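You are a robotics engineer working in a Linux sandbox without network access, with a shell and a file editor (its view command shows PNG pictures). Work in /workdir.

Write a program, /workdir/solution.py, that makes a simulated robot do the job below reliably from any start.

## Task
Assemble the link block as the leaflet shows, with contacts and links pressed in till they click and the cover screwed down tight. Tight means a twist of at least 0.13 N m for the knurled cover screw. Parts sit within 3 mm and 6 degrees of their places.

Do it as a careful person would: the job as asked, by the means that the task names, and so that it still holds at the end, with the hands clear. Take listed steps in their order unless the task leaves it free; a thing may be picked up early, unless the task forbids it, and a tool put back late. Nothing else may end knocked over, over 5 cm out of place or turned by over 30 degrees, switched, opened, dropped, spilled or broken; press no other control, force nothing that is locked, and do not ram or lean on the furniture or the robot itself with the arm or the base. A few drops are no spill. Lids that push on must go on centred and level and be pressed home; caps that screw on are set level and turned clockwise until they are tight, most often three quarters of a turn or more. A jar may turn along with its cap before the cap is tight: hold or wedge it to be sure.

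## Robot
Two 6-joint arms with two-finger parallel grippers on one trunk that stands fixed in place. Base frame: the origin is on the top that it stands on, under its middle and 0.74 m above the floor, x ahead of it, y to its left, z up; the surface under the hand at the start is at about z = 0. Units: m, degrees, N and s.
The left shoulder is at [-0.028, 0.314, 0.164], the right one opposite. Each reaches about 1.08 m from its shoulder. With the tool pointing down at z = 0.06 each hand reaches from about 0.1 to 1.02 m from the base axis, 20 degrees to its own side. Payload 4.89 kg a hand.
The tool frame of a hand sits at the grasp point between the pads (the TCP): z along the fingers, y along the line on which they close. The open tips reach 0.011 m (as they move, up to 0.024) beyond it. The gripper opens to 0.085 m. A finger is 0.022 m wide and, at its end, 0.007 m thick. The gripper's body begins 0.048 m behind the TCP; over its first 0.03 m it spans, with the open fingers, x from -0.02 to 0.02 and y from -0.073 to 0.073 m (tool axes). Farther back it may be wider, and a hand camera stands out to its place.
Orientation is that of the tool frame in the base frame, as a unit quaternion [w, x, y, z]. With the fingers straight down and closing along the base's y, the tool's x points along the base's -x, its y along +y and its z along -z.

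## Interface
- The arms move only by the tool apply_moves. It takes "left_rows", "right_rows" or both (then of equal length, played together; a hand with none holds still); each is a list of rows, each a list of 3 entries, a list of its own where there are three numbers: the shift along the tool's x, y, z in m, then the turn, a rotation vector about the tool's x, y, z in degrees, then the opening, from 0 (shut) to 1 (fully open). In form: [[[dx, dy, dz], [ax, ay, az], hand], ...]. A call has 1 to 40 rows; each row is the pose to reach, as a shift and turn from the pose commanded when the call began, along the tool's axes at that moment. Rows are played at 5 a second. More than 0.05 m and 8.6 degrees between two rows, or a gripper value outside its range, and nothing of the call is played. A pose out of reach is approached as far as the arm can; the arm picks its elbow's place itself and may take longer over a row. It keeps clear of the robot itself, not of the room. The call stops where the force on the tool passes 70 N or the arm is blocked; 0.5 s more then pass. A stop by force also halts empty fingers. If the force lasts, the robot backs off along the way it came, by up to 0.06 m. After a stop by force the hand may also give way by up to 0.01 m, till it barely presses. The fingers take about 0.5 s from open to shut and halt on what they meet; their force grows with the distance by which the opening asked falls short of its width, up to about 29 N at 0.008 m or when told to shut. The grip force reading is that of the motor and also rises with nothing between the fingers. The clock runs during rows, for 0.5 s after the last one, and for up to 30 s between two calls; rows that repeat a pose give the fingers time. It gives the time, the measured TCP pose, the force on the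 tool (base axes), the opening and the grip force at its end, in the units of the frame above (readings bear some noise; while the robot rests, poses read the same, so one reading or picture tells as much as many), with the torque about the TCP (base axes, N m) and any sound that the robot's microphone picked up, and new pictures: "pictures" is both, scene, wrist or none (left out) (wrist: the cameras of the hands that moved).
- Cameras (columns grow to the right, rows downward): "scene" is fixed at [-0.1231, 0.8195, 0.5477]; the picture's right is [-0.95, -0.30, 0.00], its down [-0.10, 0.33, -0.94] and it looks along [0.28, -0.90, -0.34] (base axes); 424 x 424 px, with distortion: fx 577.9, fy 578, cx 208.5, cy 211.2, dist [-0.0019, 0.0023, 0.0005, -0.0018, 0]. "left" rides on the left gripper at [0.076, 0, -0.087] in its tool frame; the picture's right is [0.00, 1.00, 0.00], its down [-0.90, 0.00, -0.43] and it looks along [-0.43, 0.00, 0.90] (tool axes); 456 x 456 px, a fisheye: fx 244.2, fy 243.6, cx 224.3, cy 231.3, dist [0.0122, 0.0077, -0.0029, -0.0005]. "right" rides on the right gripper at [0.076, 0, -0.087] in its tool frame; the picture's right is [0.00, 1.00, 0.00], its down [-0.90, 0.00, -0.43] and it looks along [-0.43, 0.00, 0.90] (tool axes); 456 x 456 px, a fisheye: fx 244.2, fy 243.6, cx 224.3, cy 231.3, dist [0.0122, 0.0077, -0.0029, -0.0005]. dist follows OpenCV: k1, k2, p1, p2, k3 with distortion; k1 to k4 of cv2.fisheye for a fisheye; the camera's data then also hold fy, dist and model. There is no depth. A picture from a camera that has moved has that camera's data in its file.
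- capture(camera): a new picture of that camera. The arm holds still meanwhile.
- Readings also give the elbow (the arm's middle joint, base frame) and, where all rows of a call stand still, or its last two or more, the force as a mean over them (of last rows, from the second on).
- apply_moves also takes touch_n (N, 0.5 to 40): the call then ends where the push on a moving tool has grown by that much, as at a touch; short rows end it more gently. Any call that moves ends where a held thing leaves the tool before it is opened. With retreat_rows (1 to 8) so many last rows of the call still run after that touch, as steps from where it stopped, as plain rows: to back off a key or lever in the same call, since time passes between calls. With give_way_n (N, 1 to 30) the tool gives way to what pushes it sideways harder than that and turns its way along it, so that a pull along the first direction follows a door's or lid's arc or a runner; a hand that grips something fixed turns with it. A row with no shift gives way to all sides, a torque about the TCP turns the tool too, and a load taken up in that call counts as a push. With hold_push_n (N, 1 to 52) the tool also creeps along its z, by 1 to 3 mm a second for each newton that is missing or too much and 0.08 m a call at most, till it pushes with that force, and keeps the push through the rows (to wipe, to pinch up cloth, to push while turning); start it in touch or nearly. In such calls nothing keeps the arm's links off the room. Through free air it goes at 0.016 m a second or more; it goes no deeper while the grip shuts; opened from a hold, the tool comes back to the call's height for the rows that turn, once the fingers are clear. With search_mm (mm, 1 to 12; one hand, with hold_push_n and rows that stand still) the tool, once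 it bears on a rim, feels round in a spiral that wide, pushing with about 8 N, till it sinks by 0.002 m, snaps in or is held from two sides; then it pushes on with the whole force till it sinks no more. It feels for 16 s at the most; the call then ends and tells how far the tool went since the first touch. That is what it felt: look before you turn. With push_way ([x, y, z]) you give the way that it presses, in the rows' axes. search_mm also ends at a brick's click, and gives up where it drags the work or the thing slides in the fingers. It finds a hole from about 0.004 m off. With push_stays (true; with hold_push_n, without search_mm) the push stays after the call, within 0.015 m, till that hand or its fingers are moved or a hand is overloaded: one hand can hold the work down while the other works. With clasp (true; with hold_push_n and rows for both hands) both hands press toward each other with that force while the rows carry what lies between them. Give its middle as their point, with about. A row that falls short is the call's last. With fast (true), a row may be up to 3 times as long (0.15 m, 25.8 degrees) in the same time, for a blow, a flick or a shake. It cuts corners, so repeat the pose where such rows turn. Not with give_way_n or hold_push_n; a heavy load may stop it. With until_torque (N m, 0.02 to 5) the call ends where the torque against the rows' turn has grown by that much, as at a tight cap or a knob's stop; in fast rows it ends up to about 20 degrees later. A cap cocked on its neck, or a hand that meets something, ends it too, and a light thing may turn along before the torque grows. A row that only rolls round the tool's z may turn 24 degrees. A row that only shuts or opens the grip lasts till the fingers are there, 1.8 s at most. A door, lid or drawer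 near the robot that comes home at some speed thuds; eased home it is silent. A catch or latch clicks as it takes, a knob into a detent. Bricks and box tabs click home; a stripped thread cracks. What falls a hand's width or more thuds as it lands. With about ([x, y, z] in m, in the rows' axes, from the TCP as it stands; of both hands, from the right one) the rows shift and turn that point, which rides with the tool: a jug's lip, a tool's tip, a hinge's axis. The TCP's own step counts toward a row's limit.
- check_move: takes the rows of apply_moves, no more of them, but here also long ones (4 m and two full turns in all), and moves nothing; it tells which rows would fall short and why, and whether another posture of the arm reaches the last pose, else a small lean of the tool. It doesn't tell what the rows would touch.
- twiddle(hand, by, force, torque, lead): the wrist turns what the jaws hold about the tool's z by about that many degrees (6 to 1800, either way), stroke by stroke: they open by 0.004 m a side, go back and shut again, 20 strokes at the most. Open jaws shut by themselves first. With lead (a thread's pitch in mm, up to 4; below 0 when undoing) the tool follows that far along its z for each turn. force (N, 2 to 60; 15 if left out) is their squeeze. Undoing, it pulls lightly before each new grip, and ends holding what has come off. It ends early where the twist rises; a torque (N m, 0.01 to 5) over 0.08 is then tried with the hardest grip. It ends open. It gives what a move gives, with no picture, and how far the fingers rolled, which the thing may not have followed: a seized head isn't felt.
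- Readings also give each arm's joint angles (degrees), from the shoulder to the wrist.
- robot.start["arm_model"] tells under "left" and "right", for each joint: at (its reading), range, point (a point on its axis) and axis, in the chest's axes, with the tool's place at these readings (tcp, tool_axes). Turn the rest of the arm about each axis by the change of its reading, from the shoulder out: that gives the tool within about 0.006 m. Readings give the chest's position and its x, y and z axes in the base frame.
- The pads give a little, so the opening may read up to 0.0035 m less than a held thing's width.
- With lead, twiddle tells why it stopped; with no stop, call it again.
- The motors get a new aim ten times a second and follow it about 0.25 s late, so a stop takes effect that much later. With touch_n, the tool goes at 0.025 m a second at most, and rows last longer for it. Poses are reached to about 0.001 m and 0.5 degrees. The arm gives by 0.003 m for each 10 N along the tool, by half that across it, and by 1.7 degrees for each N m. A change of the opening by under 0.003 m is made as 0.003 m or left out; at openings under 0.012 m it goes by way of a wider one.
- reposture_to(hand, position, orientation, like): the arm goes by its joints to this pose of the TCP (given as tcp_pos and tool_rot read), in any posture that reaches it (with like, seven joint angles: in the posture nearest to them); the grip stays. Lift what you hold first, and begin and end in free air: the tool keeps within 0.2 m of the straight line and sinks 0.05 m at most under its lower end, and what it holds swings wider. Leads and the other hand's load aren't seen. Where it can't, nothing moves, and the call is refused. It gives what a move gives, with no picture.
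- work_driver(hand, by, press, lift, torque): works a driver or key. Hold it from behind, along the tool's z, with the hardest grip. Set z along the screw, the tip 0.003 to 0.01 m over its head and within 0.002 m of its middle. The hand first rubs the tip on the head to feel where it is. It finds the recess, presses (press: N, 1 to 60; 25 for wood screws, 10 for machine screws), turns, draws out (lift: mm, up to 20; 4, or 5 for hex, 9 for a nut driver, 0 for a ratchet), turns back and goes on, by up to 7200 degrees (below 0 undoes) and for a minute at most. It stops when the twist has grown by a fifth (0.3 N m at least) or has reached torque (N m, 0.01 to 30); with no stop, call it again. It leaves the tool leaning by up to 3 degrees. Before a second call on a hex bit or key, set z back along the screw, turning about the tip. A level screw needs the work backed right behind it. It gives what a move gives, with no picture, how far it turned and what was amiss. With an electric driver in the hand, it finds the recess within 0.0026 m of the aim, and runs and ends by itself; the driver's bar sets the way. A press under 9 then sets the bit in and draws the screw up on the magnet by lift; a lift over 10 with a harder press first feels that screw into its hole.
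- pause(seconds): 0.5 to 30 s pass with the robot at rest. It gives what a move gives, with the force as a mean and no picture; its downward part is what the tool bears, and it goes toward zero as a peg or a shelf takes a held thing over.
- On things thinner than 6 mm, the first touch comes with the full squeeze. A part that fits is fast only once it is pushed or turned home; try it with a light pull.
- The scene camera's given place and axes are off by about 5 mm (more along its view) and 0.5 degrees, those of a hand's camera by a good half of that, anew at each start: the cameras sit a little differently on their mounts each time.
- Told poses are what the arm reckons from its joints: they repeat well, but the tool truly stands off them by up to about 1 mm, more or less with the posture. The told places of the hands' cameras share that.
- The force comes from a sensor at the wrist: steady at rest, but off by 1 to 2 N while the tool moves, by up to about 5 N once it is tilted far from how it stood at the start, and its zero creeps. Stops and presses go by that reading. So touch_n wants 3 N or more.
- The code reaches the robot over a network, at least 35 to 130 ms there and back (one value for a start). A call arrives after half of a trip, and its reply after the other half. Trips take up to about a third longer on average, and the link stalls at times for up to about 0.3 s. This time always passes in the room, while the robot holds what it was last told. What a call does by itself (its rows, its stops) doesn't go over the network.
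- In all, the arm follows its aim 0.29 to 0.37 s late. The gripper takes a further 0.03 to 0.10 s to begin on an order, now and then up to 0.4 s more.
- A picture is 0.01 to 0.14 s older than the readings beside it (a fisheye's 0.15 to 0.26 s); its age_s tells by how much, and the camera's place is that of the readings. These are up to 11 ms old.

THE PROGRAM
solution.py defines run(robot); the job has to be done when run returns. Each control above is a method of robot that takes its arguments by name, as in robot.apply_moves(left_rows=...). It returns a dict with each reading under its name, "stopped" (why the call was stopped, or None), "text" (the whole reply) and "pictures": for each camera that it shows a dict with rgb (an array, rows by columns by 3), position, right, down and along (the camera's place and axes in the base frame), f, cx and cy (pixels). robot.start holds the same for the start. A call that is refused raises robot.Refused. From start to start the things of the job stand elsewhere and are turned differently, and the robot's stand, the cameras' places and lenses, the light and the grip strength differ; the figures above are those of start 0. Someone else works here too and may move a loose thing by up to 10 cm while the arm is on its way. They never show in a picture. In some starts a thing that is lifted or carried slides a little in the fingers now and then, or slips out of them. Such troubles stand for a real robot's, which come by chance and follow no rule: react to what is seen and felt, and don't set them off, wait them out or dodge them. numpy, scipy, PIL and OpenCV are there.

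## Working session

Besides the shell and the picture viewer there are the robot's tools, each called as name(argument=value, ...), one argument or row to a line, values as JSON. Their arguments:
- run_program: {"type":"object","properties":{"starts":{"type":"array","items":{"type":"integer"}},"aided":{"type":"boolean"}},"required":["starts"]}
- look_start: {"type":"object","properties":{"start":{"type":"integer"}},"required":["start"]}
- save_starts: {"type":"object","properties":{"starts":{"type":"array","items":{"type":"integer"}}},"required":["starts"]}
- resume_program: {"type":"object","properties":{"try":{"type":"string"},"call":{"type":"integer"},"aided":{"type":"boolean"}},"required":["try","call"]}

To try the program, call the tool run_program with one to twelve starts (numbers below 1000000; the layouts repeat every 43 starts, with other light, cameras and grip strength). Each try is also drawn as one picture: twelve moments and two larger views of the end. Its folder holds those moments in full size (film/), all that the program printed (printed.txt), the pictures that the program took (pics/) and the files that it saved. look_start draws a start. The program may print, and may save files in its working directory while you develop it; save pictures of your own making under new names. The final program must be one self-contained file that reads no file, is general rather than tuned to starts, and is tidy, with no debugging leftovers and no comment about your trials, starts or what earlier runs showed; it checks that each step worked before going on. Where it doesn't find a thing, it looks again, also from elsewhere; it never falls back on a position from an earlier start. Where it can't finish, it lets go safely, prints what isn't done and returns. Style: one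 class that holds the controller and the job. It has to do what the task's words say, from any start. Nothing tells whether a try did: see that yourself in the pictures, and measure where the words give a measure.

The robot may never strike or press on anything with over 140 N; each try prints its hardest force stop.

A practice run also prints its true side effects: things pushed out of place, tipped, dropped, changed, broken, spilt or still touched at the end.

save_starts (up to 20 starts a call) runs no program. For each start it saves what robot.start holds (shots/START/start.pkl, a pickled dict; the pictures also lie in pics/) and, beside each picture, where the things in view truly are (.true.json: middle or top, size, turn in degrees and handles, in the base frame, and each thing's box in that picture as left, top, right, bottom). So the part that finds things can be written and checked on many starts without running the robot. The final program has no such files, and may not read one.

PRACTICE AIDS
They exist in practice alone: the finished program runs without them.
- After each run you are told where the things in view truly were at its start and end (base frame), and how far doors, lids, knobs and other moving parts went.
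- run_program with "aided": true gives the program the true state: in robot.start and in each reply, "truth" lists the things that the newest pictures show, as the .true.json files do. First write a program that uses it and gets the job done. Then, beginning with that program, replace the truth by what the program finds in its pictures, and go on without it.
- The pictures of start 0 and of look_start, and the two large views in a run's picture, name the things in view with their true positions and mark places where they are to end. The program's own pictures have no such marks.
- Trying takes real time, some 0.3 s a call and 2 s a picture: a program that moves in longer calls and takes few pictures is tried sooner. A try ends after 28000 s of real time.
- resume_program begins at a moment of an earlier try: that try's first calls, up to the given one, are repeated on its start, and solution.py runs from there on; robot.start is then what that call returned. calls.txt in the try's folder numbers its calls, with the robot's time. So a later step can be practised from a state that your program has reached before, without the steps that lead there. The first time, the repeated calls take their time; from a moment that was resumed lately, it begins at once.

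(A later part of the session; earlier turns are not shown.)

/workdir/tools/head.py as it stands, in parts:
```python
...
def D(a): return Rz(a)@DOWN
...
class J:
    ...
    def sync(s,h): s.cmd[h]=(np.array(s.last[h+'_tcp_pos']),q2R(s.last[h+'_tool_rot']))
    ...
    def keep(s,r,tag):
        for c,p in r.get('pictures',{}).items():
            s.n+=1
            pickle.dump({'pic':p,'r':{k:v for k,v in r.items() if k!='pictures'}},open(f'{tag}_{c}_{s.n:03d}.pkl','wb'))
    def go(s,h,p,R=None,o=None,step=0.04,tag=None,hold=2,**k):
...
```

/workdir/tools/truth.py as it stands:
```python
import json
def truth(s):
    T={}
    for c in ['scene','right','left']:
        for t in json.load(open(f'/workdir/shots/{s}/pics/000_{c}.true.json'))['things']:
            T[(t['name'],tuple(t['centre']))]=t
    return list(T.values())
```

```bash
cd /workdir; grep -v "^right_\|^chest\|elbow" runs/013_start0/printed.txt | head -90; cat runs/013_start0/calls.txt | tail -12
```

```text
go l [ 0.3461 -0.1632  0.1488] [0.3463, -0.1635, 0.1485] F [0.0, -0.1, -0.9] o 0.0297 0.2 
go l [ 0.3461 -0.1632  0.1088] [0.3462, -0.1635, 0.1088] F [-0.3, -0.1, -0.9] o 0.0297 0.1 
    blue contact base [0.354, -0.233, 0.036] -84.0 0 [0.0, 0.073]
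    amber clear cover [0.354, -0.233, 0.079] -84.0 0 [0.069, 0.088]
    knurled cover screw [0.346, -0.163, 0.08] 32.0 0 [0.069, 0.092]
    knurled cover screw [0.355, -0.483, 0.018] 50.0 0 [0.006, 0.029]
go l [ 0.3461 -0.1632  0.1088] [0.3463, -0.1635, 0.1089] F [0.0, 0.2, -0.6] o 0.0195 29.1 
    blue contact base [0.354, -0.233, 0.036] -84.0 0 [0.0, 0.073]
    amber clear cover [0.354, -0.233, 0.079] -84.0 0 [0.069, 0.088]
    knurled cover screw [0.346, -0.164, 0.08] 32.0 0 [0.069, 0.092]
    knurled cover screw [0.355, -0.483, 0.018] 50.0 0 [0.006, 0.029]
time_s: 353.1
left_tcp_pos: [0.3446, -0.1631, 0.1084]
left_tool_rot: [-0.002, 0.998, 0.058, -0.001]
left_force: [0.4, 0.2, 0.4]
left_mean force: [0.14, 0.52, 0.29]
left_ft_torque: [-0.03, 0.07, -0.03]
left_opening: 0.0297
left_finger_force: 0.1
left_joint angles: [52.1, 27.1, 0.0, 92.1, 119.0, 90.0, -121.3]
fingers rolled: 180.0
strokes: 2
    blue contact base [0.354, -0.233, 0.036] -84.0 0 [0.0, 0.073]
    amber clear cover [0.354, -0.233, 0.079] -84.0 0 [0.069, 0.088]
    knurled cover screw [0.346, -0.163, 0.08] -148.0 0 [0.069, 0.092]
    knurled cover screw [0.355, -0.483, 0.018] 50.0 0 [0.006, 0.029]
time_s: 370.0
left_tcp_pos: [0.346, -0.1629, 0.1081]
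left_tool_rot: [0.001, 0.998, 0.058, -0.001]
left_force: [-0.8, 0.0, -0.5]
left_mean force: [-0.74, -0.11, -0.38]
left_ft_torque: [0.0, -0.09, -0.01]
left_opening: 0.0297
left_finger_force: 0.0
left_joint angles: [51.9, 27.1, 0.0, 92.3, 119.5, 89.8, -121.5]
fingers rolled: 180.0
strokes: 2
    blue contact base [0.354, -0.232, 0.036] -84.0 0 [0.0, 0.073]
    amber clear cover [0.354, -0.233, 0.079] -84.0 0 [0.069, 0.088]
    knurled cover screw [0.346, -0.163, 0.08] 32.0 0 [0.068, 0.091]
    knurled cover screw [0.355, -0.483, 0.018] 50.0 0 [0.006, 0.029]
time_s: 386.2
left_tcp_pos: [0.345, -0.163, 0.1076]
left_tool_rot: [0.0, 0.998, 0.057, 0.001]
left_force: [0.0, 0.3, -1.3]
left_mean force: [-0.27, 0.27, -1.45]
left_ft_torque: [-0.06, 0.01, -0.01]
left_opening: 0.0297
left_finger_force: 0.1
left_joint angles: [52.1, 27.1, 0.0, 92.4, 119.6, 90.0, -121.5]
fingers rolled: 180.0
strokes: 2
    blue contact base [0.354, -0.232, 0.036] -84.0 0 [0.0, 0.073]
    amber clear cover [0.354, -0.233, 0.079] -84.0 0 [0.069, 0.088]
    knurled cover screw [0.346, -0.163, 0.079] -148.0 0 [0.068, 0.091]
    knurled cover screw [0.355, -0.483, 0.018] 50.0 0 [0.006, 0.029]
time_s: 403.1
left_tcp_pos: [0.346, -0.1628, 0.1072]
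left_tool_rot: [-0.002, 0.998, 0.056, -0.001]
left_force: [-1.8, 0.5, -0.6]
left_mean force: [-1.17, 0.52, -0.78]
left_ft_torque: [-0.08, -0.24, -0.01]
left_opening: 0.0297
left_finger_force: 0.1
left_joint angles: [52.0, 27.2, 0.0, 92.1, 119.2, 90.0, -121.6]
fingers rolled: 180.0
strokes: 2
    blue contact base [0.354, -0.232, 0.036] -84.0 0 [0.0, 0.073]
    amber clear cover [0.354, -0.233, 0.079] -84.0 0 [0.069, 0.088]
    knurled cover screw [0.346, -0.163, 0.079] 32.0 0 [0.067, 0.09]
    knurled cover screw [0.355, -0.483, 0.018] 50.0 0 [0.006, 0.029]
271 337.6 s apply_moves
272 341.2 s apply_moves
273 342.8 s apply_moves
274 344.2 s apply_moves
275 353.1 s twiddle
276 353.2 s capture
277 370.0 s twiddle
278 370.1 s capture
279 386.2 s twiddle
280 386.3 s capture
281 403.1 s twiddle
282 403.2 s capture
```

```bash
cd /workdir; cat >> tools/head.py <<'EOF'
def show(j,names=('screw','base','amber')):
    for t in j.last.get('truth',[]):
        if any(n in t['name'] for n in names): print('   ',t['name'],t['centre'],t['yaw'],t['tilt'],t['foot_top_z'])
def brief(r,h='left'):
    print(r['time_s'],r[h+'_tcp_pos'],r[h+'_tool_rot'],r[h+'_force'],r[h+'_ft_torque'],r[h+'_opening'],r[h+'_joint angles'][-1],[l for l in r['text'].split('\n') if not l.startswith(('left_','right_','chest','time_s','right joints','left joints','pictures','hardest','stops so'))])
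EOF
cat tools/head.py - > solution.py <<'EOF'
def run(robot):
    j=J(robot); h='left'
    for k in range(6):
        r=robot.twiddle(hand=h,by=720,force=15,lead=1.0,torque=0.17)
        brief(r); print(r['stopped'], [k for k in r if not k.startswith(('left','right'))])
        st=r['stopped']
        j.last=r; j.sync(h)
        r=robot.capture(camera='left'); j.last=r; j.keep(r,'t'); show(j)
        if st: break
EOF
```

```text
(no output)
```

resume_program(
  try="013_start0",
  call=282,
  aided=true,
)

```text
start 0: the program ran to its end; ended at 525 s after 6 calls; force stops 0; side effects: none; picture: runs/014_start0/film.png
truly, at the start (base frame, m): blue contact base middle [0.354, -0.233, 0.036], turned -84.0 degrees; white phase barrier middle [0.342, -0.389, 0.027], turned -101.0 degrees; white phase barrier middle [0.334, -0.431, 0.027], turned -101.0 degrees; amber clear cover middle [0.189, -0.229, 0.032], turned -113.0 degrees; heavy fork contact middle [0.24, 0.028, 0.024], turned -71.0 degrees; heavy fork contact middle [0.22, -0.035, 0.024], turned -129.0 degrees; heavy fork contact middle [0.298, 0.01, 0.024], turned -97.0 degrees; heavy fork contact middle [0.278, -0.053, 0.024], turned -80.0 degrees; heavy fork contact middle [0.355, -0.009, 0.024], turned -86.0 degrees; heavy fork contact middle [0.335, -0.072, 0.024], turned -66.0 degrees; red blade link middle [0.233, -0.416, 0.023], turned -101.0 degrees; yellow blade link middle [0.225, -0.461, 0.023], turned -101.0 degrees; blue blade link middle [0.242, -0.37, 0.023], turned -101.0 degrees; knurled cover screw middle [0.3, -0.473, 0.018], turned 29.0 degrees; knurled cover screw middle [0.353, -0.483, 0.018], turned 50.0 degrees; link block leaflet middle [0.543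, -0.283, 0.133], turned -94.0 degrees
truly, at the end (base frame, m): blue contact base middle [0.354, -0.232, 0.036], turned -84.0 degrees; white phase barrier middle [0.352, -0.212, 0.046], turned -84.0 degrees; white phase barrier middle [0.356, -0.252, 0.046], turned -84.0 degrees; amber clear cover middle [0.354, -0.232, 0.079], turned -84.0 degrees; heavy fork contact middle [0.371, -0.19, 0.031], turned -84.0 degrees; heavy fork contact middle [0.327, -0.195, 0.031], turned -84.0 degrees; heavy fork contact middle [0.332, -0.234, 0.031], turned -83.0 degrees; heavy fork contact middle [0.336, -0.274, 0.031], turned -84.0 degrees; red blade link middle [0.349, -0.192, 0.05], turned -83.0 degrees; yellow blade link middle [0.354, -0.232, 0.05], turned -83.0 degrees; blue blade link middle [0.358, -0.272, 0.05], turned -84.0 degrees; knurled cover screw middle [0.346, -0.162, 0.074], turned -40.0 degrees; knurled cover screw middle [0.355, -0.483, 0.018], turned 50.0 degrees; green kit board middle [0.288, -0.022, 0.008], turned -108.0 degrees; green kit board middle [0.189, -0.229, 0.011], turned -113.0 degrees; link block leaflet middle [0.543, -0.283, 0.133], turned -94.0 degrees
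452.2 [0.3453, -0.1629, 0.1046] [-0.005, 0.998, 0.058, -0.002] [-0.8, 0.1, -0.4] [-0.02, -0.08, -0.01] 0.0297 -121.3 ['fingers rolled: 720.0', 'strokes: 5']
None ['stopped', 'text', 'time_s', 'chest position', 'chest axes', 'fingers rolled', 'strokes', 'truth', 'pictures']
    blue contact base [0.354, -0.232, 0.036] -84.0 0 [0.0, 0.073]
    amber clear cover [0.354, -0.233, 0.079] -84.0 0 [0.069, 0.088]
    knurled cover screw [0.346, -0.163, 0.077] 32.0 0 [0.065, 0.088]
    knurled cover screw [0.355, -0.483, 0.018] 50.0 0 [0.006, 0.029]
502.2 [0.3452, -0.1631, 0.1017] [-0.009, 0.998, 0.064, 0.0] [-1.0, 0.5, -0.4] [-0.09, -0.13, -0.02] 0.0297 -120.5 ['fingers rolled: 720.0', 'strokes: 5']
None ['stopped', 'text', 'time_s', 'chest position', 'chest axes', 'fingers rolled', 'strokes', 'truth', 'pictures']
    blue contact base [0.354, -0.232, 0.036] -84.0 0 [0.0, 0.073]
    amber clear cover [0.354, -0.232, 0.079] -84.0 0 [0.069, 0.088]
    knurled cover screw [0.346, -0.163, 0.075] 31.0 0 [0.063, 0.086]
    knurled cover screw [0.355, -0.483, 0.018] 50.0 0 [0.006, 0.029]
525.3 [0.3449, -0.1627, 0.1015] [-0.004, 0.199, 0.98, 0.007] [-0.4, 0.3, -0.9] [-0.03, -0.03, -0.01] 0.0297 29.2 ['fingers rolled: 79.0', 'strokes: 3', 'stopped: the twist at the wrist rose to the torque asked for']
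the twist at the wrist rose to the torque asked for ['stopped', 'text', 'time_s', 'chest position', 'chest axes', 'fingers rolled', 'strokes', 'truth', 'pictures']
    blue contact base [0.354, -0.232, 0.036] -84.0 0 [0.0, 0.073]
    amber clear cover [0.354, -0.232, 0.079] -84.0 0 [0.069, 0.088]
    knurled cover screw [0.346, -0.162, 0.074] -40.0 0 [0.063, 0.086]
    knurled cover screw [0.355, -0.483, 0.018] 50.0 0 [0.006, 0.029]
```

```bash
cd /workdir; cat runs/014_start0/printed.txt | head -90
```

```text
452.2 [0.3453, -0.1629, 0.1046] [-0.005, 0.998, 0.058, -0.002] [-0.8, 0.1, -0.4] [-0.02, -0.08, -0.01] 0.0297 -121.3 ['fingers rolled: 720.0', 'strokes: 5']
None ['stopped', 'text', 'time_s', 'chest position', 'chest axes', 'fingers rolled', 'strokes', 'truth', 'pictures']
    blue contact base [0.354, -0.232, 0.036] -84.0 0 [0.0, 0.073]
    amber clear cover [0.354, -0.233, 0.079] -84.0 0 [0.069, 0.088]
    knurled cover screw [0.346, -0.163, 0.077] 32.0 0 [0.065, 0.088]
    knurled cover screw [0.355, -0.483, 0.018] 50.0 0 [0.006, 0.029]
502.2 [0.3452, -0.1631, 0.1017] [-0.009, 0.998, 0.064, 0.0] [-1.0, 0.5, -0.4] [-0.09, -0.13, -0.02] 0.0297 -120.5 ['fingers rolled: 720.0', 'strokes: 5']
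None ['stopped', 'text', 'time_s', 'chest position', 'chest axes', 'fingers rolled', 'strokes', 'truth', 'pictures']
    blue contact base [0.354, -0.232, 0.036] -84.0 0 [0.0, 0.073]
    amber clear cover [0.354, -0.232, 0.079] -84.0 0 [0.069, 0.088]
    knurled cover screw [0.346, -0.163, 0.075] 31.0 0 [0.063, 0.086]
    knurled cover screw [0.355, -0.483, 0.018] 50.0 0 [0.006, 0.029]
525.3 [0.3449, -0.1627, 0.1015] [-0.004, 0.199, 0.98, 0.007] [-0.4, 0.3, -0.9] [-0.03, -0.03, -0.01] 0.0297 29.2 ['fingers rolled: 79.0', 'strokes: 3', 'stopped: the twist at the wrist rose to the torque asked for']
the twist at the wrist rose to the torque asked for ['stopped', 'text', 'time_s', 'chest position', 'chest axes', 'fingers rolled', 'strokes', 'truth', 'pictures']
    blue contact base [0.354, -0.232, 0.036] -84.0 0 [0.0, 0.073]
    amber clear cover [0.354, -0.232, 0.079] -84.0 0 [0.069, 0.088]
    knurled cover screw [0.346, -0.162, 0.074] -40.0 0 [0.063, 0.086]
    knurled cover screw [0.355, -0.483, 0.018] 50.0 0 [0.006, 0.029]
```

```bash
cd /workdir; cat tools/head.py - > solution.py <<'EOF'
def run(robot):
    j=J(robot); h='left'
    p=j.cmd[h][0].copy()
    j.go(h,p,D(6.4),o=0.35)
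    j.go(h,p,o=0,hold=2); brief(j.last)
    for k in range(8):
        r=j.go(h,p,D(6.4-3*(k+1)),hold=3,pictures='wrist' if k%2 else 'none'); brief(r); show(j,('screw','base'))
    j.go(h,p,o=0.35)
    for tq in (0.2,0.3,0.5):
        r=robot.twiddle(hand=h,by=90,force=15,lead=1.0,torque=tq)
        brief(r)
        j.last=r; j.sync(h)
        r=robot.capture(camera='left'); j.last=r; j.keep(r,'t'); show(j,('screw','base'))
        j.go(h,p,D(6.4),o=0.35)
EOF
```

```text
(no output)
```

resume_program(
  try="014_start0",
  call=288,
  aided=true,
)

```text
start 0: the program ran to its end; ended at 583 s after 20 calls; force stops 0; side effects: none; picture: runs/015_start0/film.png
truly, at the start (base frame, m): blue contact base middle [0.354, -0.233, 0.036], turned -84.0 degrees; white phase barrier middle [0.342, -0.389, 0.027], turned -101.0 degrees; white phase barrier middle [0.334, -0.431, 0.027], turned -101.0 degrees; amber clear cover middle [0.189, -0.229, 0.032], turned -113.0 degrees; heavy fork contact middle [0.24, 0.028, 0.024], turned -71.0 degrees; heavy fork contact middle [0.22, -0.035, 0.024], turned -129.0 degrees; heavy fork contact middle [0.298, 0.01, 0.024], turned -97.0 degrees; heavy fork contact middle [0.278, -0.053, 0.024], turned -80.0 degrees; heavy fork contact middle [0.355, -0.009, 0.024], turned -86.0 degrees; heavy fork contact middle [0.335, -0.072, 0.024], turned -66.0 degrees; red blade link middle [0.233, -0.416, 0.023], turned -101.0 degrees; yellow blade link middle [0.225, -0.461, 0.023], turned -101.0 degrees; blue blade link middle [0.242, -0.37, 0.023], turned -101.0 degrees; knurled cover screw middle [0.3, -0.473, 0.018], turned 29.0 degrees; knurled cover screw middle [0.353, -0.483, 0.018], turned 50.0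 degrees; link block leaflet middle [0.543, -0.283, 0.133], turned -94.0 degrees
truly, at the end (base frame, m): blue contact base middle [0.353, -0.232, 0.036], turned -84.0 degrees; white phase barrier middle [0.351, -0.212, 0.046], turned -84.0 degrees; white phase barrier middle [0.356, -0.251, 0.046], turned -83.0 degrees; amber clear cover middle [0.353, -0.232, 0.079], turned -84.0 degrees; heavy fork contact middle [0.371, -0.189, 0.031], turned -84.0 degrees; heavy fork contact middle [0.327, -0.194, 0.031], turned -83.0 degrees; red blade link middle [0.349, -0.192, 0.05], turned -83.0 degrees; knurled cover screw middle [0.346, -0.162, 0.074], turned -47.0 degrees; knurled cover screw middle [0.355, -0.483, 0.018], turned 50.0 degrees; green kit board middle [0.288, -0.022, 0.008], turned -108.0 degrees; green kit board middle [0.189, -0.229, 0.011], turned -113.0 degrees; link block leaflet middle [0.543, -0.283, 0.133], turned -94.0 degrees; green kit board middle [0.288, -0.426, 0.008], turned -100.0 degrees; black pressure gauge middle [0.354, 0.137, 0.041], turned -68.0 degrees; push-in hose tail middle [0.292, 0.137, 0.03], turned 177.0 degrees; blue release collet middle [0.23, 0.137, 0.016], turned -136.0 degrees
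0.354, -0.232, 0.036] -84.0 0 [0.0, 0.073]
    knurled cover screw [0.346, -0.162, 0.074] -44.0 0 [0.063, 0.086]
    knurled cover screw [0.355, -0.483, 0.018] 50.0 0 [0.006, 0.029]
go l [ 0.3453 -0.1627  0.1018] [0.3453, -0.1624, 0.1015] F [-0.9, 0.1, 0.2] o 0.0201 29.2 
540.2 [0.3453, -0.1624, 0.1015] [0.002, 0.124, 0.992, 0.001] [-0.9, 0.1, 0.2] [-0.05, -0.13, 0.07] 0.0201 37.7 []
    blue contact base [0.354, -0.232, 0.036] -84.0 0 [0.0, 0.073]
    knurled cover screw [0.346, -0.162, 0.074] -45.0 0 [0.063, 0.086]
    knurled cover screw [0.355, -0.483, 0.018] 50.0 0 [0.006, 0.029]
go l [ 0.3453 -0.1627  0.1018] [0.3453, -0.1624, 0.1015] F [-1.0, -0.1, -0.8] o 0.0201 28.8 
541.8 [0.3453, -0.1624, 0.1015] [0.002, 0.149, 0.989, 0.001] [-1.0, -0.1, -0.8] [0.0, -0.11, 0.07] 0.0201 34.9 []
    blue contact base [0.354, -0.232, 0.036] -84.0 0 [0.0, 0.073]
    knurled cover screw [0.346, -0.162, 0.074] -45.0 0 [0.063, 0.086]
    knurled cover screw [0.355, -0.483, 0.018] 50.0 0 [0.006, 0.029]
go l [ 0.3453 -0.1627  0.1018] [0.3452, -0.1624, 0.1015] F [-1.4, -0.1, -1.1] o 0.0291 0.0 
555.0 [0.3452, -0.1624, 0.1015] [0.002, 0.213, 0.977, 0.0] [-0.9, -0.1, -0.4] [0.01, -0.1, -0.02] 0.0297 27.4 ['fingers rolled: 0.0', 'strokes: 2', 'stopped: the twist at the wrist rose to the torque asked for']
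    blue contact base [0.354, -0.232, 0.036] -84.0 0 [0.0, 0.073]
    knurled cover screw [0.346, -0.162, 0.074] -45.0 0 [0.063, 0.086]
    knurled cover screw [0.355, -0.483, 0.018] 50.0 0 [0.006, 0.029]
go l [ 0.3453 -0.1627  0.1018] [0.3453, -0.1624, 0.1014] F [-0.8, 0.1, -0.4] o 0.0297 0.0 
566.4 [0.3451, -0.1625, 0.1013] [0.001, 0.67, 0.743, -0.002] [-1.6, 0.3, -1.1] [-0.05, -0.21, -0.02] 0.0297 -32.1 ['fingers rolled: 90.0', 'strokes: 2']
    blue contact base [0.353, -0.232, 0.036] -84.0 0 [0.0, 0.073]
    knurled cover screw [0.346, -0.162, 0.074] -46.0 0 [0.063, 0.086]
    knurled cover screw [0.355, -0.483, 0.018] 50.0 0 [0.006, 0.029]
go l [ 0.3453 -0.1627  0.1018] [0.3452, -0.1627, 0.1021] F [-0.7, 0.5, -1.1] o 0.0297 0.1 
579.3 [0.3448, -0.1624, 0.102] [0.001, 0.667, 0.745, 0.002] [-0.9, 0.1, -0.5] [-0.01, -0.1, -0.01] 0.0297 -31.5 ['fingers rolled: 90.0', 'strokes: 2']
    blue contact base [0.353, -0.232, 0.036] -84.0 0 [0.0, 0.073]
    knurled cover screw [0.346, -0.162, 0.074] -47.0 0 [0.063, 0.086]
    knurled cover screw [0.355, -0.483, 0.018] 50.0 0 [0.006, 0.029]
go l [ 0.3453 -0.1627  0.1018] [0.3454, -0.1626, 0.1021] F [-0.8, 0.2, -0.5] o 0.0297 0.2
```

```bash
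cd /workdir; grep -v "0.483" runs/015_start0/printed.txt | head -90
```

```text
go l [ 0.3453 -0.1627  0.1018] [0.3451, -0.1626, 0.1014] F [-1.5, 0.7, -1.1] o 0.0297 0.0 
go l [ 0.3453 -0.1627  0.1018] [0.3451, -0.1624, 0.1015] F [-2.2, 2.6, 0.2] o 0.0195 28.2 
529.0 [0.3451, -0.1624, 0.1015] [0.002, -0.058, 0.998, 0.001] [-2.2, 2.6, 0.2] [-0.08, -0.21, -0.01] 0.0195 58.7 []
go l [ 0.3453 -0.1627  0.1018] [0.3451, -0.1624, 0.1015] F [-1.2, -0.9, -0.2] o 0.0195 28.6 
530.6 [0.3451, -0.1624, 0.1015] [0.002, -0.032, 0.999, 0.001] [-1.2, -0.9, -0.2] [0.16, -0.14, 0.08] 0.0195 55.8 []
    blue contact base [0.354, -0.232, 0.036] -84.0 0 [0.0, 0.073]
    knurled cover screw [0.346, -0.162, 0.074] -40.0 0 [0.063, 0.086]
go l [ 0.3453 -0.1627  0.1018] [0.3451, -0.1624, 0.1015] F [-1.1, 0.9, -0.1] o 0.0195 28.9 
532.2 [0.3451, -0.1624, 0.1015] [0.002, -0.008, 1.0, 0.001] [-1.1, 0.9, -0.1] [-0.04, -0.1, 0.11] 0.0195 53.0 []
    blue contact base [0.354, -0.232, 0.036] -84.0 0 [0.0, 0.073]
    knurled cover screw [0.346, -0.162, 0.074] -41.0 0 [0.063, 0.086]
go l [ 0.3453 -0.1627  0.1018] [0.3451, -0.1624, 0.1015] F [-0.4, -0.1, -0.2] o 0.0195 29.6 
533.8 [0.3451, -0.1624, 0.1015] [0.002, 0.018, 1.0, 0.001] [-0.4, -0.1, -0.2] [-0.11, -0.12, 0.08] 0.0195 50.0 []
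    blue contact base [0.354, -0.232, 0.036] -84.0 0 [0.0, 0.073]
    knurled cover screw [0.346, -0.162, 0.074] -43.0 0 [0.063, 0.086]
go l [ 0.3453 -0.1627  0.1018] [0.3452, -0.1624, 0.1015] F [-1.1, 0.3, -0.1] o 0.0201 29.1 
535.4 [0.3452, -0.1624, 0.1015] [0.002, 0.045, 0.999, 0.001] [-1.1, 0.3, -0.1] [-0.05, -0.17, 0.13] 0.0201 46.9 []
    blue contact base [0.354, -0.232, 0.036] -84.0 0 [0.0, 0.073]
    knurled cover screw [0.346, -0.162, 0.074] -44.0 0 [0.063, 0.086]
go l [ 0.3453 -0.1627  0.1018] [0.3452, -0.1624, 0.1015] F [-0.1, -0.3, -0.8] o 0.0201 28.6 
537.0 [0.3452, -0.1624, 0.1015] [0.002, 0.071, 0.998, 0.001] [-0.1, -0.3, -0.8] [0.02, -0.01, 0.16] 0.0201 44.0 []
    blue contact base [0.354, -0.232, 0.036] -84.0 0 [0.0, 0.073]
    knurled cover screw [0.346, -0.162, 0.074] -44.0 0 [0.063, 0.086]
go l [ 0.3453 -0.1627  0.1018] [0.3452, -0.1624, 0.1015] F [-0.9, 0.1, -1.4] o 0.0201 28.9 
538.6 [0.3452, -0.1624, 0.1015] [0.002, 0.099, 0.995, 0.001] [-0.9, 0.1, -1.4] [-0.09, -0.18, 0.08] 0.0201 40.7 []
    blue contact base [0.354, -0.232, 0.036] -84.0 0 [0.0, 0.073]
    knurled cover screw [0.346, -0.162, 0.074] -44.0 0 [0.063, 0.086]
go l [ 0.3453 -0.1627  0.1018] [0.3453, -0.1624, 0.1015] F [-0.9, 0.1, 0.2] o 0.0201 29.2 
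540.2 [0.3453, -0.1624, 0.1015] [0.002, 0.124, 0.992, 0.001] [-0.9, 0.1, 0.2] [-0.05, -0.13, 0.07] 0.0201 37.7 []
    blue contact base [0.354, -0.232, 0.036] -84.0 0 [0.0, 0.073]
    knurled cover screw [0.346, -0.162, 0.074] -45.0 0 [0.063, 0.086]
go l [ 0.3453 -0.1627  0.1018] [0.3453, -0.1624, 0.1015] F [-1.0, -0.1, -0.8] o 0.0201 28.8 
541.8 [0.3453, -0.1624, 0.1015] [0.002, 0.149, 0.989, 0.001] [-1.0, -0.1, -0.8] [0.0, -0.11, 0.07] 0.0201 34.9 []
    blue contact base [0.354, -0.232, 0.036] -84.0 0 [0.0, 0.073]
    knurled cover screw [0.346, -0.162, 0.074] -45.0 0 [0.063, 0.086]
go l [ 0.3453 -0.1627  0.1018] [0.3452, -0.1624, 0.1015] F [-1.4, -0.1, -1.1] o 0.0291 0.0 
555.0 [0.3452, -0.1624, 0.1015] [0.002, 0.213, 0.977, 0.0] [-0.9, -0.1, -0.4] [0.01, -0.1, -0.02] 0.0297 27.4 ['fingers rolled: 0.0', 'strokes: 2', 'stopped: the twist at the wrist rose to the torque asked for']
    blue contact base [0.354, -0.232, 0.036] -84.0 0 [0.0, 0.073]
    knurled cover screw [0.346, -0.162, 0.074] -45.0 0 [0.063, 0.086]
go l [ 0.3453 -0.1627  0.1018] [0.3453, -0.1624, 0.1014] F [-0.8, 0.1, -0.4] o 0.0297 0.0 
566.4 [0.3451, -0.1625, 0.1013] [0.001, 0.67, 0.743, -0.002] [-1.6, 0.3, -1.1] [-0.05, -0.21, -0.02] 0.0297 -32.1 ['fingers rolled: 90.0', 'strokes: 2']
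    blue contact base [0.353, -0.232, 0.036] -84.0 0 [0.0, 0.073]
    knurled cover screw [0.346, -0.162, 0.074] -46.0 0 [0.063, 0.086]
go l [ 0.3453 -0.1627  0.1018] [0.3452, -0.1627, 0.1021] F [-0.7, 0.5, -1.1] o 0.0297 0.1 
579.3 [0.3448, -0.1624, 0.102] [0.001, 0.667, 0.745, 0.002] [-0.9, 0.1, -0.5] [-0.01, -0.1, -0.01] 0.0297 -31.5 ['fingers rolled: 90.0', 'strokes: 2']
    blue contact base [0.353, -0.232, 0.036] -84.0 0 [0.0, 0.073]
    knurled cover screw [0.346, -0.162, 0.074] -47.0 0 [0.063, 0.086]
go l [ 0.3453 -0.1627  0.1018] [0.3454, -0.1626, 0.1021] F [-0.8, 0.2, -0.5] o 0.0297 0.2 
```

```bash
cd /workdir; cat tools/head.py - > solution.py <<'EOF'
def run(robot):
    j=J(robot); h='left'
    p=j.cmd[h][0].copy(); p[:2]=[0.3455,-0.1624]; p[2]=0.0995
    a=6.4
    j.go(h,p,D(a),o=0.35)
    j.go(h,p,o=0,hold=2); brief(j.last)
    def step(da,pic):
        nonlocal a
        a+=da
        rows=j.rows(h,p,D(a),0)
        r=robot.apply_moves(left_rows=rows,pictures='wrist' if pic else 'none'); j.cmd[h]=(p,D(a)); j.last=r
        y=[t['yaw'] for t in r.get('truth',[]) if 'screw' in t['name'] and t['centre'][1]>-0.3] if pic else ''
        print(round(a,1),r['left_joint angles'][-1],r['left_ft_torque'][2],r['left_opening'],y)
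    for k in range(10): step(1,k%3==0)
    for k in range(10): step(4,k%2==0)
    for k in range(36): step(-2,k%2==0)
EOF
```

```text
(no output)
```

resume_program(
  try="014_start0",
  call=288,
  aided=true,
)

```text
start 0: the program ran to its end; ended at 585 s after 58 calls; force stops 0; side effects: linkblock screw0 is still touched; picture: runs/016_start0/film.png
truly, at the start (base frame, m): blue contact base middle [0.354, -0.233, 0.036], turned -84.0 degrees; white phase barrier middle [0.342, -0.389, 0.027], turned -101.0 degrees; white phase barrier middle [0.334, -0.431, 0.027], turned -101.0 degrees; amber clear cover middle [0.189, -0.229, 0.032], turned -113.0 degrees; heavy fork contact middle [0.24, 0.028, 0.024], turned -71.0 degrees; heavy fork contact middle [0.22, -0.035, 0.024], turned -129.0 degrees; heavy fork contact middle [0.298, 0.01, 0.024], turned -97.0 degrees; heavy fork contact middle [0.278, -0.053, 0.024], turned -80.0 degrees; heavy fork contact middle [0.355, -0.009, 0.024], turned -86.0 degrees; heavy fork contact middle [0.335, -0.072, 0.024], turned -66.0 degrees; red blade link middle [0.233, -0.416, 0.023], turned -101.0 degrees; yellow blade link middle [0.225, -0.461, 0.023], turned -101.0 degrees; blue blade link middle [0.242, -0.37, 0.023], turned -101.0 degrees; knurled cover screw middle [0.3, -0.473, 0.018], turned 29.0 degrees; knurled cover screw middle [0.353, -0.483, 0.018], turned 50.0 degrees; link block leaflet middle [0.543, -0.283, 0.133], turned -94.0 degrees
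truly, at the end (base frame, m): blue contact base middle [0.354, -0.232, 0.036], turned -84.0 degrees; white phase barrier middle [0.352, -0.212, 0.046], turned -84.0 degrees; white phase barrier middle [0.356, -0.252, 0.046], turned -84.0 degrees; amber clear cover middle [0.353, -0.232, 0.079], turned -84.0 degrees; heavy fork contact middle [0.371, -0.19, 0.031], turned -84.0 degrees; heavy fork contact middle [0.327, -0.194, 0.031], turned -84.0 degrees; heavy fork contact middle [0.332, -0.234, 0.031], turned -83.0 degrees; heavy fork contact middle [0.336, -0.274, 0.031], turned -84.0 degrees; red blade link middle [0.349, -0.192, 0.05], turned -83.0 degrees; yellow blade link middle [0.354, -0.232, 0.05], turned -83.0 degrees; blue blade link middle [0.358, -0.271, 0.05], turned -84.0 degrees; knurled cover screw middle [0.346, -0.162, 0.074], turned -43.0 degrees; knurled cover screw middle [0.355, -0.483, 0.018], turned 50.0 degrees; green kit board middle [0.288, -0.022, 0.008], turned -108.0 degrees; green kit board middle [0.189, -0.229, 0.011], turned -113.0 degrees; link block leaflet middle [0.543, -0.283, 0.133], turned -94.0 degrees
go l [ 0.3455 -0.1624  0.0995] [0.345, -0.1626, 0.0994] F [-1.8, 0.4, -1.3] o 0.0297 0.1 
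go l [ 0.3455 -0.1624  0.0995] [0.345, -0.1624, 0.0995] F [-1.7, 1.8, -1.0] o 0.0195 28.9 
529.0 [0.345, -0.1624, 0.0995] [0.0, -0.058, 0.998, 0.002] [-1.7, 1.8, -1.0] [-0.18, -0.32, -0.02] 0.0195 58.7 []
7.4 59.4 -0.17 0.0195 [-39.0]
8.4 60.3 -0.13 0.0195 
9.4 61.2 -0.12 0.0195 
10.4 62.3 -0.14 0.0195 [-37.0]
11.4 63.2 -0.14 0.0195 
12.4 64.2 -0.1 0.0195 
13.4 65.3 -0.11 0.0195 [-34.0]
14.4 66.2 -0.08 0.0195 
15.4 67.4 -0.08 0.0195 
16.4 68.3 -0.05 0.0195 [-31.0]
20.4 72.4 -0.07 0.0195 [-27.0]
24.4 76.4 -0.06 0.0195 
28.4 80.5 -0.06 0.0195 [-19.0]
32.4 84.6 -0.04 0.0195 
36.4 88.5 -0.03 0.0195 [-10.0]
40.4 92.4 -0.03 0.0195 
44.4 96.6 -0.02 0.0195 [-2.0]
48.4 100.4 -0.05 0.0195 
52.4 104.6 -0.02 0.0195 [6.0]
56.4 108.3 -0.03 0.0195 
54.4 106.8 0.02 0.0195 [8.0]
52.4 104.6 0.01 0.0195 
50.4 102.5 0.01 0.0195 [4.0]
48.4 100.6 0.01 0.0195 
46.4 98.5 0.01 0.0195 [0.0]
44.4 96.5 0.02 0.0195 
42.4 94.4 -0.01 0.0195 [-5.0]
40.4 92.6 0.01 0.0195 
38.4 90.5 0.02 0.0195 [-8.0]
36.4 88.8 0.02 0.0195 
34.4 86.8 0.03 0.0195 [-12.0]
32.4 84.8 0.03 0.0195 
30.4 82.8 0.03 0.0195 [-16.0]
28.4 80.8 0.03 0.0195 
26.4 78.8 0.04 0.0195 [-20.0]
24.4 76.8 0.03 0.0195 
22.4 74.8 0.04 0.0195 [-24.0]
20.4 72.8 0.06 0.0195 
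18.4 70.8 0.04 0.0195 [-28.0]
16.4 68.9 0.05 0.0195 
14.4 66.8 0.09 0.0195 [-32.0]
12.4 64.9 0.08 0.0195 
10.4 62.8 0.14 0.0195 [-35.0]
8.4 60.9 0.11 0.0195 
6.4 58.9 0.16 0.0195 [-37.0]
4.4 57.0 0.16 0.0195 
2.4 55.0 0.17 0.0195 [-39.0]
0.4 52.8 0.19 0.0195 
-1.6 51.0 0.19 0.0201 [-41.0]
-3.6 48.8 0.19 0.0201 
-5.6 47.0 0.14 0.0201 [-42.0]
-7.6 45.0 0.14 0.0201 
-9.6 42.9 0.13 0.0201 [-42.0]
-11.6 40.8 0.11 0.0201 
-13.6 38.9 0.12 0.0201 [-43.0]
-15.6 36.9 0.1 0.0201
```

```bash
cd /workdir; sed -n '/^def run/,$p' runs/011_start1/solution.py; cut -c1-200 runs/011_start1/printed.txt | head -60; python3 - <<'EOF'
import sys; sys.path.insert(0,'tools')
from truth import *
import numpy as np
out=[]
for s in range(40):
    T=truth(s)
    L=[t for t in T if 'link' in t['name'] and 'blade' in t['name']]
    out.append((min(t['centre'][0] for t in L),s,[(t['name'][0],t['centre'][:2]) for t in L],L[0]['yaw']))
for o in sorted(out)[:22]: print(o)
EOF
```

```text
def run(robot):
    j=J(robot); h='left'
    j.go(h,[0.35,0.1,0.25],D(-45),o=0.45)
    j.go('right',[0.3,-0.27,0.4],D(0),o=0.1)
    j.go('right',[0.3,-0.2,0.68],D(0))
    r=j.go('right',[0.13,-0.06,0.68],D(0)); print(r['right_joint angles'],r['right_elbow'])
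    j.go(h,[0.33,-0.3,0.16],D(-90),tag='l',pictures='both')
    def ok(p,R,o=0.45):
        p0,R0=j.cmd[h]; p=np.array(p)-R[:,2]*0.0235
        rv=list(Rot.from_matrix(R0.T@R).as_rotvec(degrees=True))
        rows=[[[0,0,0],rv,o]]+[[list(R0.T@(p+d-p0)),rv,o] for d in([0.04,0.01,0.05],[0,0,0.015],[0,0,0])]
        r=robot.check_move(left_rows=rows)['text']
        if 'every' in r: return 'ok'
        return ''.join(re.findall(r'row (\d): (?:the arm would )?(\w)',r)[0])+':'+','.join(re.findall(r'short by 0.0?([\d.]+)',r))
    lean=lambda a,t:Rz(a)@Rx(-t)@D(-90)
    for p,a in [([0.18,-0.391],8),([0.187,-0.436],8),([0.193,-0.482],8),([0.185,-0.469],-9),([0.192,-0.424],-9),([0.191,-0.398],14),([0.205,-0.42],0),([0.215,-0.42],0),([0.225,-0.42],0)]:
        print('link',p,a,[(t,ok(p+[0.028],lean(a,t),0.4)) for t in(0,10,20,35,50)],'top',[(t,ok(p+[0.028],Rz(a)@Rx(-t)@D(90),0.4)) for t in(45,)],'across',[(t,ok(p+[0.028],Rz(a)@Ry(t)@D(180.1),0.25)) for t in(0,10,20)])
    for p in [[0.177,-0.246],[0.193,-0.255],[0.179,-0.212]]:
        print('cover',p,[(a,ok(p+[0.028],D(a))) for a in(20,0,-45,-90,-135,-179)])
go l [0.35 0.1  0.25] [0.3502, 0.1001, 0.2494] F [-0.4, -0.4, 0.2] o 0.0384 0.0 
go r [ 0.3  -0.27  0.4 ] [0.2993, -0.2692, 0.3998] F [0.3, 0.8, -0.1] o 0.008 0.0 
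go r [ 0.3  -0.2   0.68] [0.2994, -0.1996, 0.6801] F [0.2, -0.1, 0.3] o 0.008 0.1 
go r [ 0.13 -0.06  0.68] [0.129, -0.0602, 0.6803] F [0.1, 0.8, -0.9] o 0.008 0.0 
[57.7, 5.0, 0.0, 26.3, 31.3, 90.0, 57.8] [0.074, -0.3849, 0.5872]
go l [ 0.33 -0.3   0.16] [0.3292, -0.2998, 0.1594] F [0.2, 0.2, 0.0] o 0.0384 0.0 
link [0.18, -0.391] 8 [(0, '3m:32'), (10, '3m:3'), (20, '3m:24'), (35, '3m:07'), (50, '3m:16')] top [(45, '1j:01')] across [(0, '3m:14'), (10, 'ok'), (20, 'ok')]
link [0.187, -0.436] 8 [(0, '3m:29'), (10, '3m:32'), (20, '3m:32'), (35, '3m:3'), (50, '3m:19')] top [(45, '1j:01')] across [(0, '3m:29'), (10, 'ok'), (20, 'ok')]
link [0.193, -0.482] 8 [(0, '2m:26'), (10, '3m:36'), (20, '3m:19'), (35, '3m:28'), (50, '3m:27')] top [(45, '1j:01')] across [(0, '2m:26'), (10, '2j:06'), (20, '2j:12')]
link [0.185, -0.469] -9 [(0, '2m:19'), (10, '3m:21'), (20, '3m:21'), (35, '3m:18'), (50, '3m:19')] top [(45, '3m:15')] across [(0, '2m:19'), (10, '2j:08'), (20, '2j:38')]
link [0.192, -0.424] -9 [(0, '3m:21'), (10, '3m:17'), (20, '3m:08'), (35, '3m:05'), (50, '4m:14')] top [(45, '3m:03')] across [(0, '3m:06'), (10, 'ok'), (20, 'ok')]
link [0.191, -0.398] 14 [(0, '3m:2'), (10, '3m:2'), (20, '3m:19'), (35, '3m:1'), (50, '3m:14')] top [(45, '1j:02')] across [(0, '4m:13'), (10, 'ok'), (20, 'ok')]
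link [0.205, -0.42] 0 [(0, '4m:04'), (10, 'ok'), (20, 'ok'), (35, 'ok'), (50, 'ok')] top [(45, 'ok')] across [(0, 'ok'), (10, 'ok'), (20, 'ok')]
link [0.215, -0.42] 0 [(0, 'ok'), (10, 'ok'), (20, 'ok'), (35, 'ok'), (50, 'ok')] top [(45, 'ok')] across [(0, 'ok'), (10, 'ok'), (20, 'ok')]
link [0.225, -0.42] 0 [(0, 'ok'), (10, 'ok'), (20, 'ok'), (35, 'ok'), (50, 'ok')] top [(45, 'ok')] across [(0, 'ok'), (10, 'ok'), (20, 'ok')]
cover [0.177, -0.246] [(20, 'ok'), (0, 'ok'), (-45, 'ok'), (-90, 'ok'), (-135, 'ok'), (-179, 'ok')]
cover [0.193, -0.255] [(20, 'ok'), (0, 'ok'), (-45, 'ok'), (-90, 'ok'), (-135, 'ok'), (-179, 'ok')]
cover [0.179, -0.212] [(20, 'ok'), (0, 'ok'), (-45, 'ok'), (-90, 'ok'), (-135, 'ok'), (-179, 'ok')]
(0.18, 1, [('r', [0.187, -0.436]), ('y', [0.193, -0.482]), ('b', [0.18, -0.391])], -82.0)
(0.185, 37, [('r', [0.192, -0.424]), ('y', [0.185, -0.469]), ('b', [0.199, -0.378])], -99.0)
(0.188, 28, [('r', [0.197, -0.422]), ('y', [0.188, -0.467]), ('b', [0.206, -0.376])], -101.0)
(0.19, 26, [('r', [0.19, -0.429]), ('y', [0.191, -0.475]), ('b', [0.19, -0.383])], -89.0)
(0.191, 31, [('r', [0.202, -0.443]), ('y', [0.213, -0.488]), ('b', [0.191, -0.398])], -76.0)
(0.192, 39, [('r', [0.193, -0.445]), ('y', [0.192, -0.491]), ('b', [0.194, -0.399])], -91.0)
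(0.195, 25, [('r', [0.202, -0.443]), ('y', [0.209, -0.489]), ('b', [0.195, -0.398])], -82.0)
(0.195, 32, [('r', [0.203, -0.414]), ('y', [0.195, -0.46]), ('b', [0.21, -0.369])], -100.0)
(0.198, 14, [('r', [0.203, -0.432]), ('y', [0.198, -0.478]), ('b', [0.209, -0.387])], -97.0)
(0.199, 21, [('r', [0.209, -0.42]), ('y', [0.199, -0.465]), ('b', [0.22, -0.375])], -103.0)
(0.204, 5, [('r', [0.206, -0.448]), ('y', [0.208, -0.494]), ('b', [0.204, -0.402])], -87.0)
(0.205, 8, [('r', [0.209, -0.417]), ('y', [0.205, -0.463]), ('b', [0.212, -0.371])], -94.0)
(0.208, 2, [('r', [0.214, -0.432]), ('y', [0.208, -0.478]), ('b', [0.219, -0.386])], -97.0)
(0.208, 27, [('r', [0.217, -0.432]), ('y', [0.225, -0.477]), ('b', [0.208, -0.386])], -80.0)
(0.209, 33, [('r', [0.213, -0.412]), ('y', [0.209, -0.457]), ('b', [0.216, -0.366])], -94.0)
(0.21, 6, [('r', [0.21, -0.425]), ('y', [0.21, -0.471]), ('b', [0.21, -0.379])], -90.0)
(0.21, 36, [('r', [0.212, -0.418]), ('y', [0.213, -0.464]), ('b', [0.21, -0.372])], -88.0)
(0.216, 17, [('r', [0.221, -0.439]), ('y', [0.227, -0.484]), ('b', [0.216, -0.393])], -83.0)
(0.218, 38, [('r', [0.22, -0.442]), ('y', [0.218, -0.488]), ('b', [0.221, -0.396])], -92.0)
(0.219, 11, [('r', [0.22, -0.426]), ('y', [0.219, -0.472]), ('b', [0.221, -0.38])], -91.0)
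(0.225, 0, [('r', [0.233, -0.416]), ('y', [0.225, -0.461]), ('b', [0.242, -0.37])], -101.0)
(0.23, 20, [('r', [0.239, -0.42]), ('y', [0.23, -0.465]), ('b', [0.247, -0.374])], -101.0)
```

```bash
cd /workdir; python3 - <<'EOF'
import sys; sys.path.insert(0,'tools')
from truth import *
import numpy as np
A=[];C=[]
for s in range(40):
    T=truth(s)
    g=lambda n:[t for t in T if n in t['name']]
    L=[g(c+' blade') for c in('blue','red','yellow')]
    if all(L) and len(g('barrier'))==2 and len(g('screw'))==2:
        P=np.array([l[0]['centre'][:2] for l in L]); a=np.radians(L[0][0]['yaw']+90)
        R=np.array([[np.cos(a),-np.sin(a)],[np.sin(a),np.cos(a)]])
        f=lambda ts,k:sorted([list((np.array(t['centre'][:2])-P.mean(0))@R*1e3) for t in ts],key=lambda p:p[k])
        A.append(np.r_[((P-P.mean(0))@R*1e3).ravel(),np.ravel(f(g('barrier'),1)),np.ravel(f(g('screw'),0))])
    c=g('fork')
    if len(c)==6:
        P=np.array([t['centre'][:2] for t in c]);m=P.mean(0);U,S,V=np.linalg.svd(P-m);u=V[0]*np.sign(V[0][0]);v=np.array([-u[1],u[0]])
        Q=np.c_[(P-m)@u,(P-m)@v]*1e3;Q=Q[np.lexsort((np.round(Q[:,1]/30),np.round(Q[:,0]/30)))]
        ya=np.degrees(np.arctan2(u[1],u[0]))
        C.append(np.r_[Q.ravel(),m*1e3,ya,min(t['yaw']+90-ya for t in c),max(t['yaw']+90-ya for t in c)])
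A=np.array(A);C=np.array(C);np.set_printoptions(precision=1,suppress=True,linewidth=200)
print(len(A),A.mean(0),A.std(0),sep='\n');print(len(C),C.mean(0),C.std(0),C.min(0),C.max(0),sep='\n')
print(set((t['name'],tuple(t['foot_top_z'])) for s in range(40) for t in truth(s) if t['centre'][1]<0.06))
print(truth(0)[0])
EOF
grep -h -o "stopped in row.*" runs/00[6-9]*/printed.txt | sort | uniq -c | sort -rn | head -5
```

```text
40
[ -0.   46.1   0.   -0.    0.  -46.1 102.    4.1 102.1  46.1  76.  -43.9 130.  -43.9]
[0.3 0.2 0.3 0.2 0.3 0.2 0.3 0.6 0.4 0.6 0.4 0.5 0.4 0.7]
40
[-60.  -33.  -60.   33.    0.  -33.   -0.   33.   60.  -33.   60.   33.  271.9 -27.9  -1.5 -21.3  41.6]
[ 0.4  0.4  0.4  0.3  0.3  0.3  0.4  0.2  0.4  0.3  0.3  0.3 42.8 16.3 13.6  0.5  0.5]
[-60.7 -33.8 -60.8  32.3  -0.7 -33.5  -0.8  32.6  59.2 -33.6  59.2  32.4 185.2 -59.5 -28.5 -22.1  40.5]
[-59.2 -32.4 -59.3  33.6   0.8 -32.5   0.7  33.5  60.8 -32.3  60.7  33.7 330.5   9.   25.5 -20.3  42.7]
{('blue contact base', (0.0, 0.073)), ('white phase barrier', (0.006, 0.048)), ('yellow blade link', (0.008, 0.038)), ('knurled cover screw', (0.006, 0.029)), ('link block leaflet', (0.0, 0.265)), ('amber clear cover', (0.022, 0.041)), ('blue blade link', (0.008, 0.038)), ('red blade link', (0.008, 0.038)), ('green kit board', (0.0, 0.016)), ('heavy fork contact', (0.004, 0.044))}
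{'name': 'blue contact base', 'centre': [0.354, -0.233, 0.036], 'size': [0.168, 0.088, 0.072], 'yaw': -84.0, 'tilt': 0, 'foot_top_z': [0.0, 0.073], 'box': [63, 117, 165, 184]}
      4 stopped in row 3 (right hand): the arm was blocked (forearm on something outside)
      2 stopped in row 8 (right hand): TOUCH
      2 stopped in row 5 (right hand): the arm was blocked
      2 stopped in row 4 (right hand): the force on the tool changed by as much as was asked; the commanded pose now lies on the row's line, as far along as the tool got"]
      2 stopped in row 4 (right hand): the arm was blocked (forearm on something outside)
```

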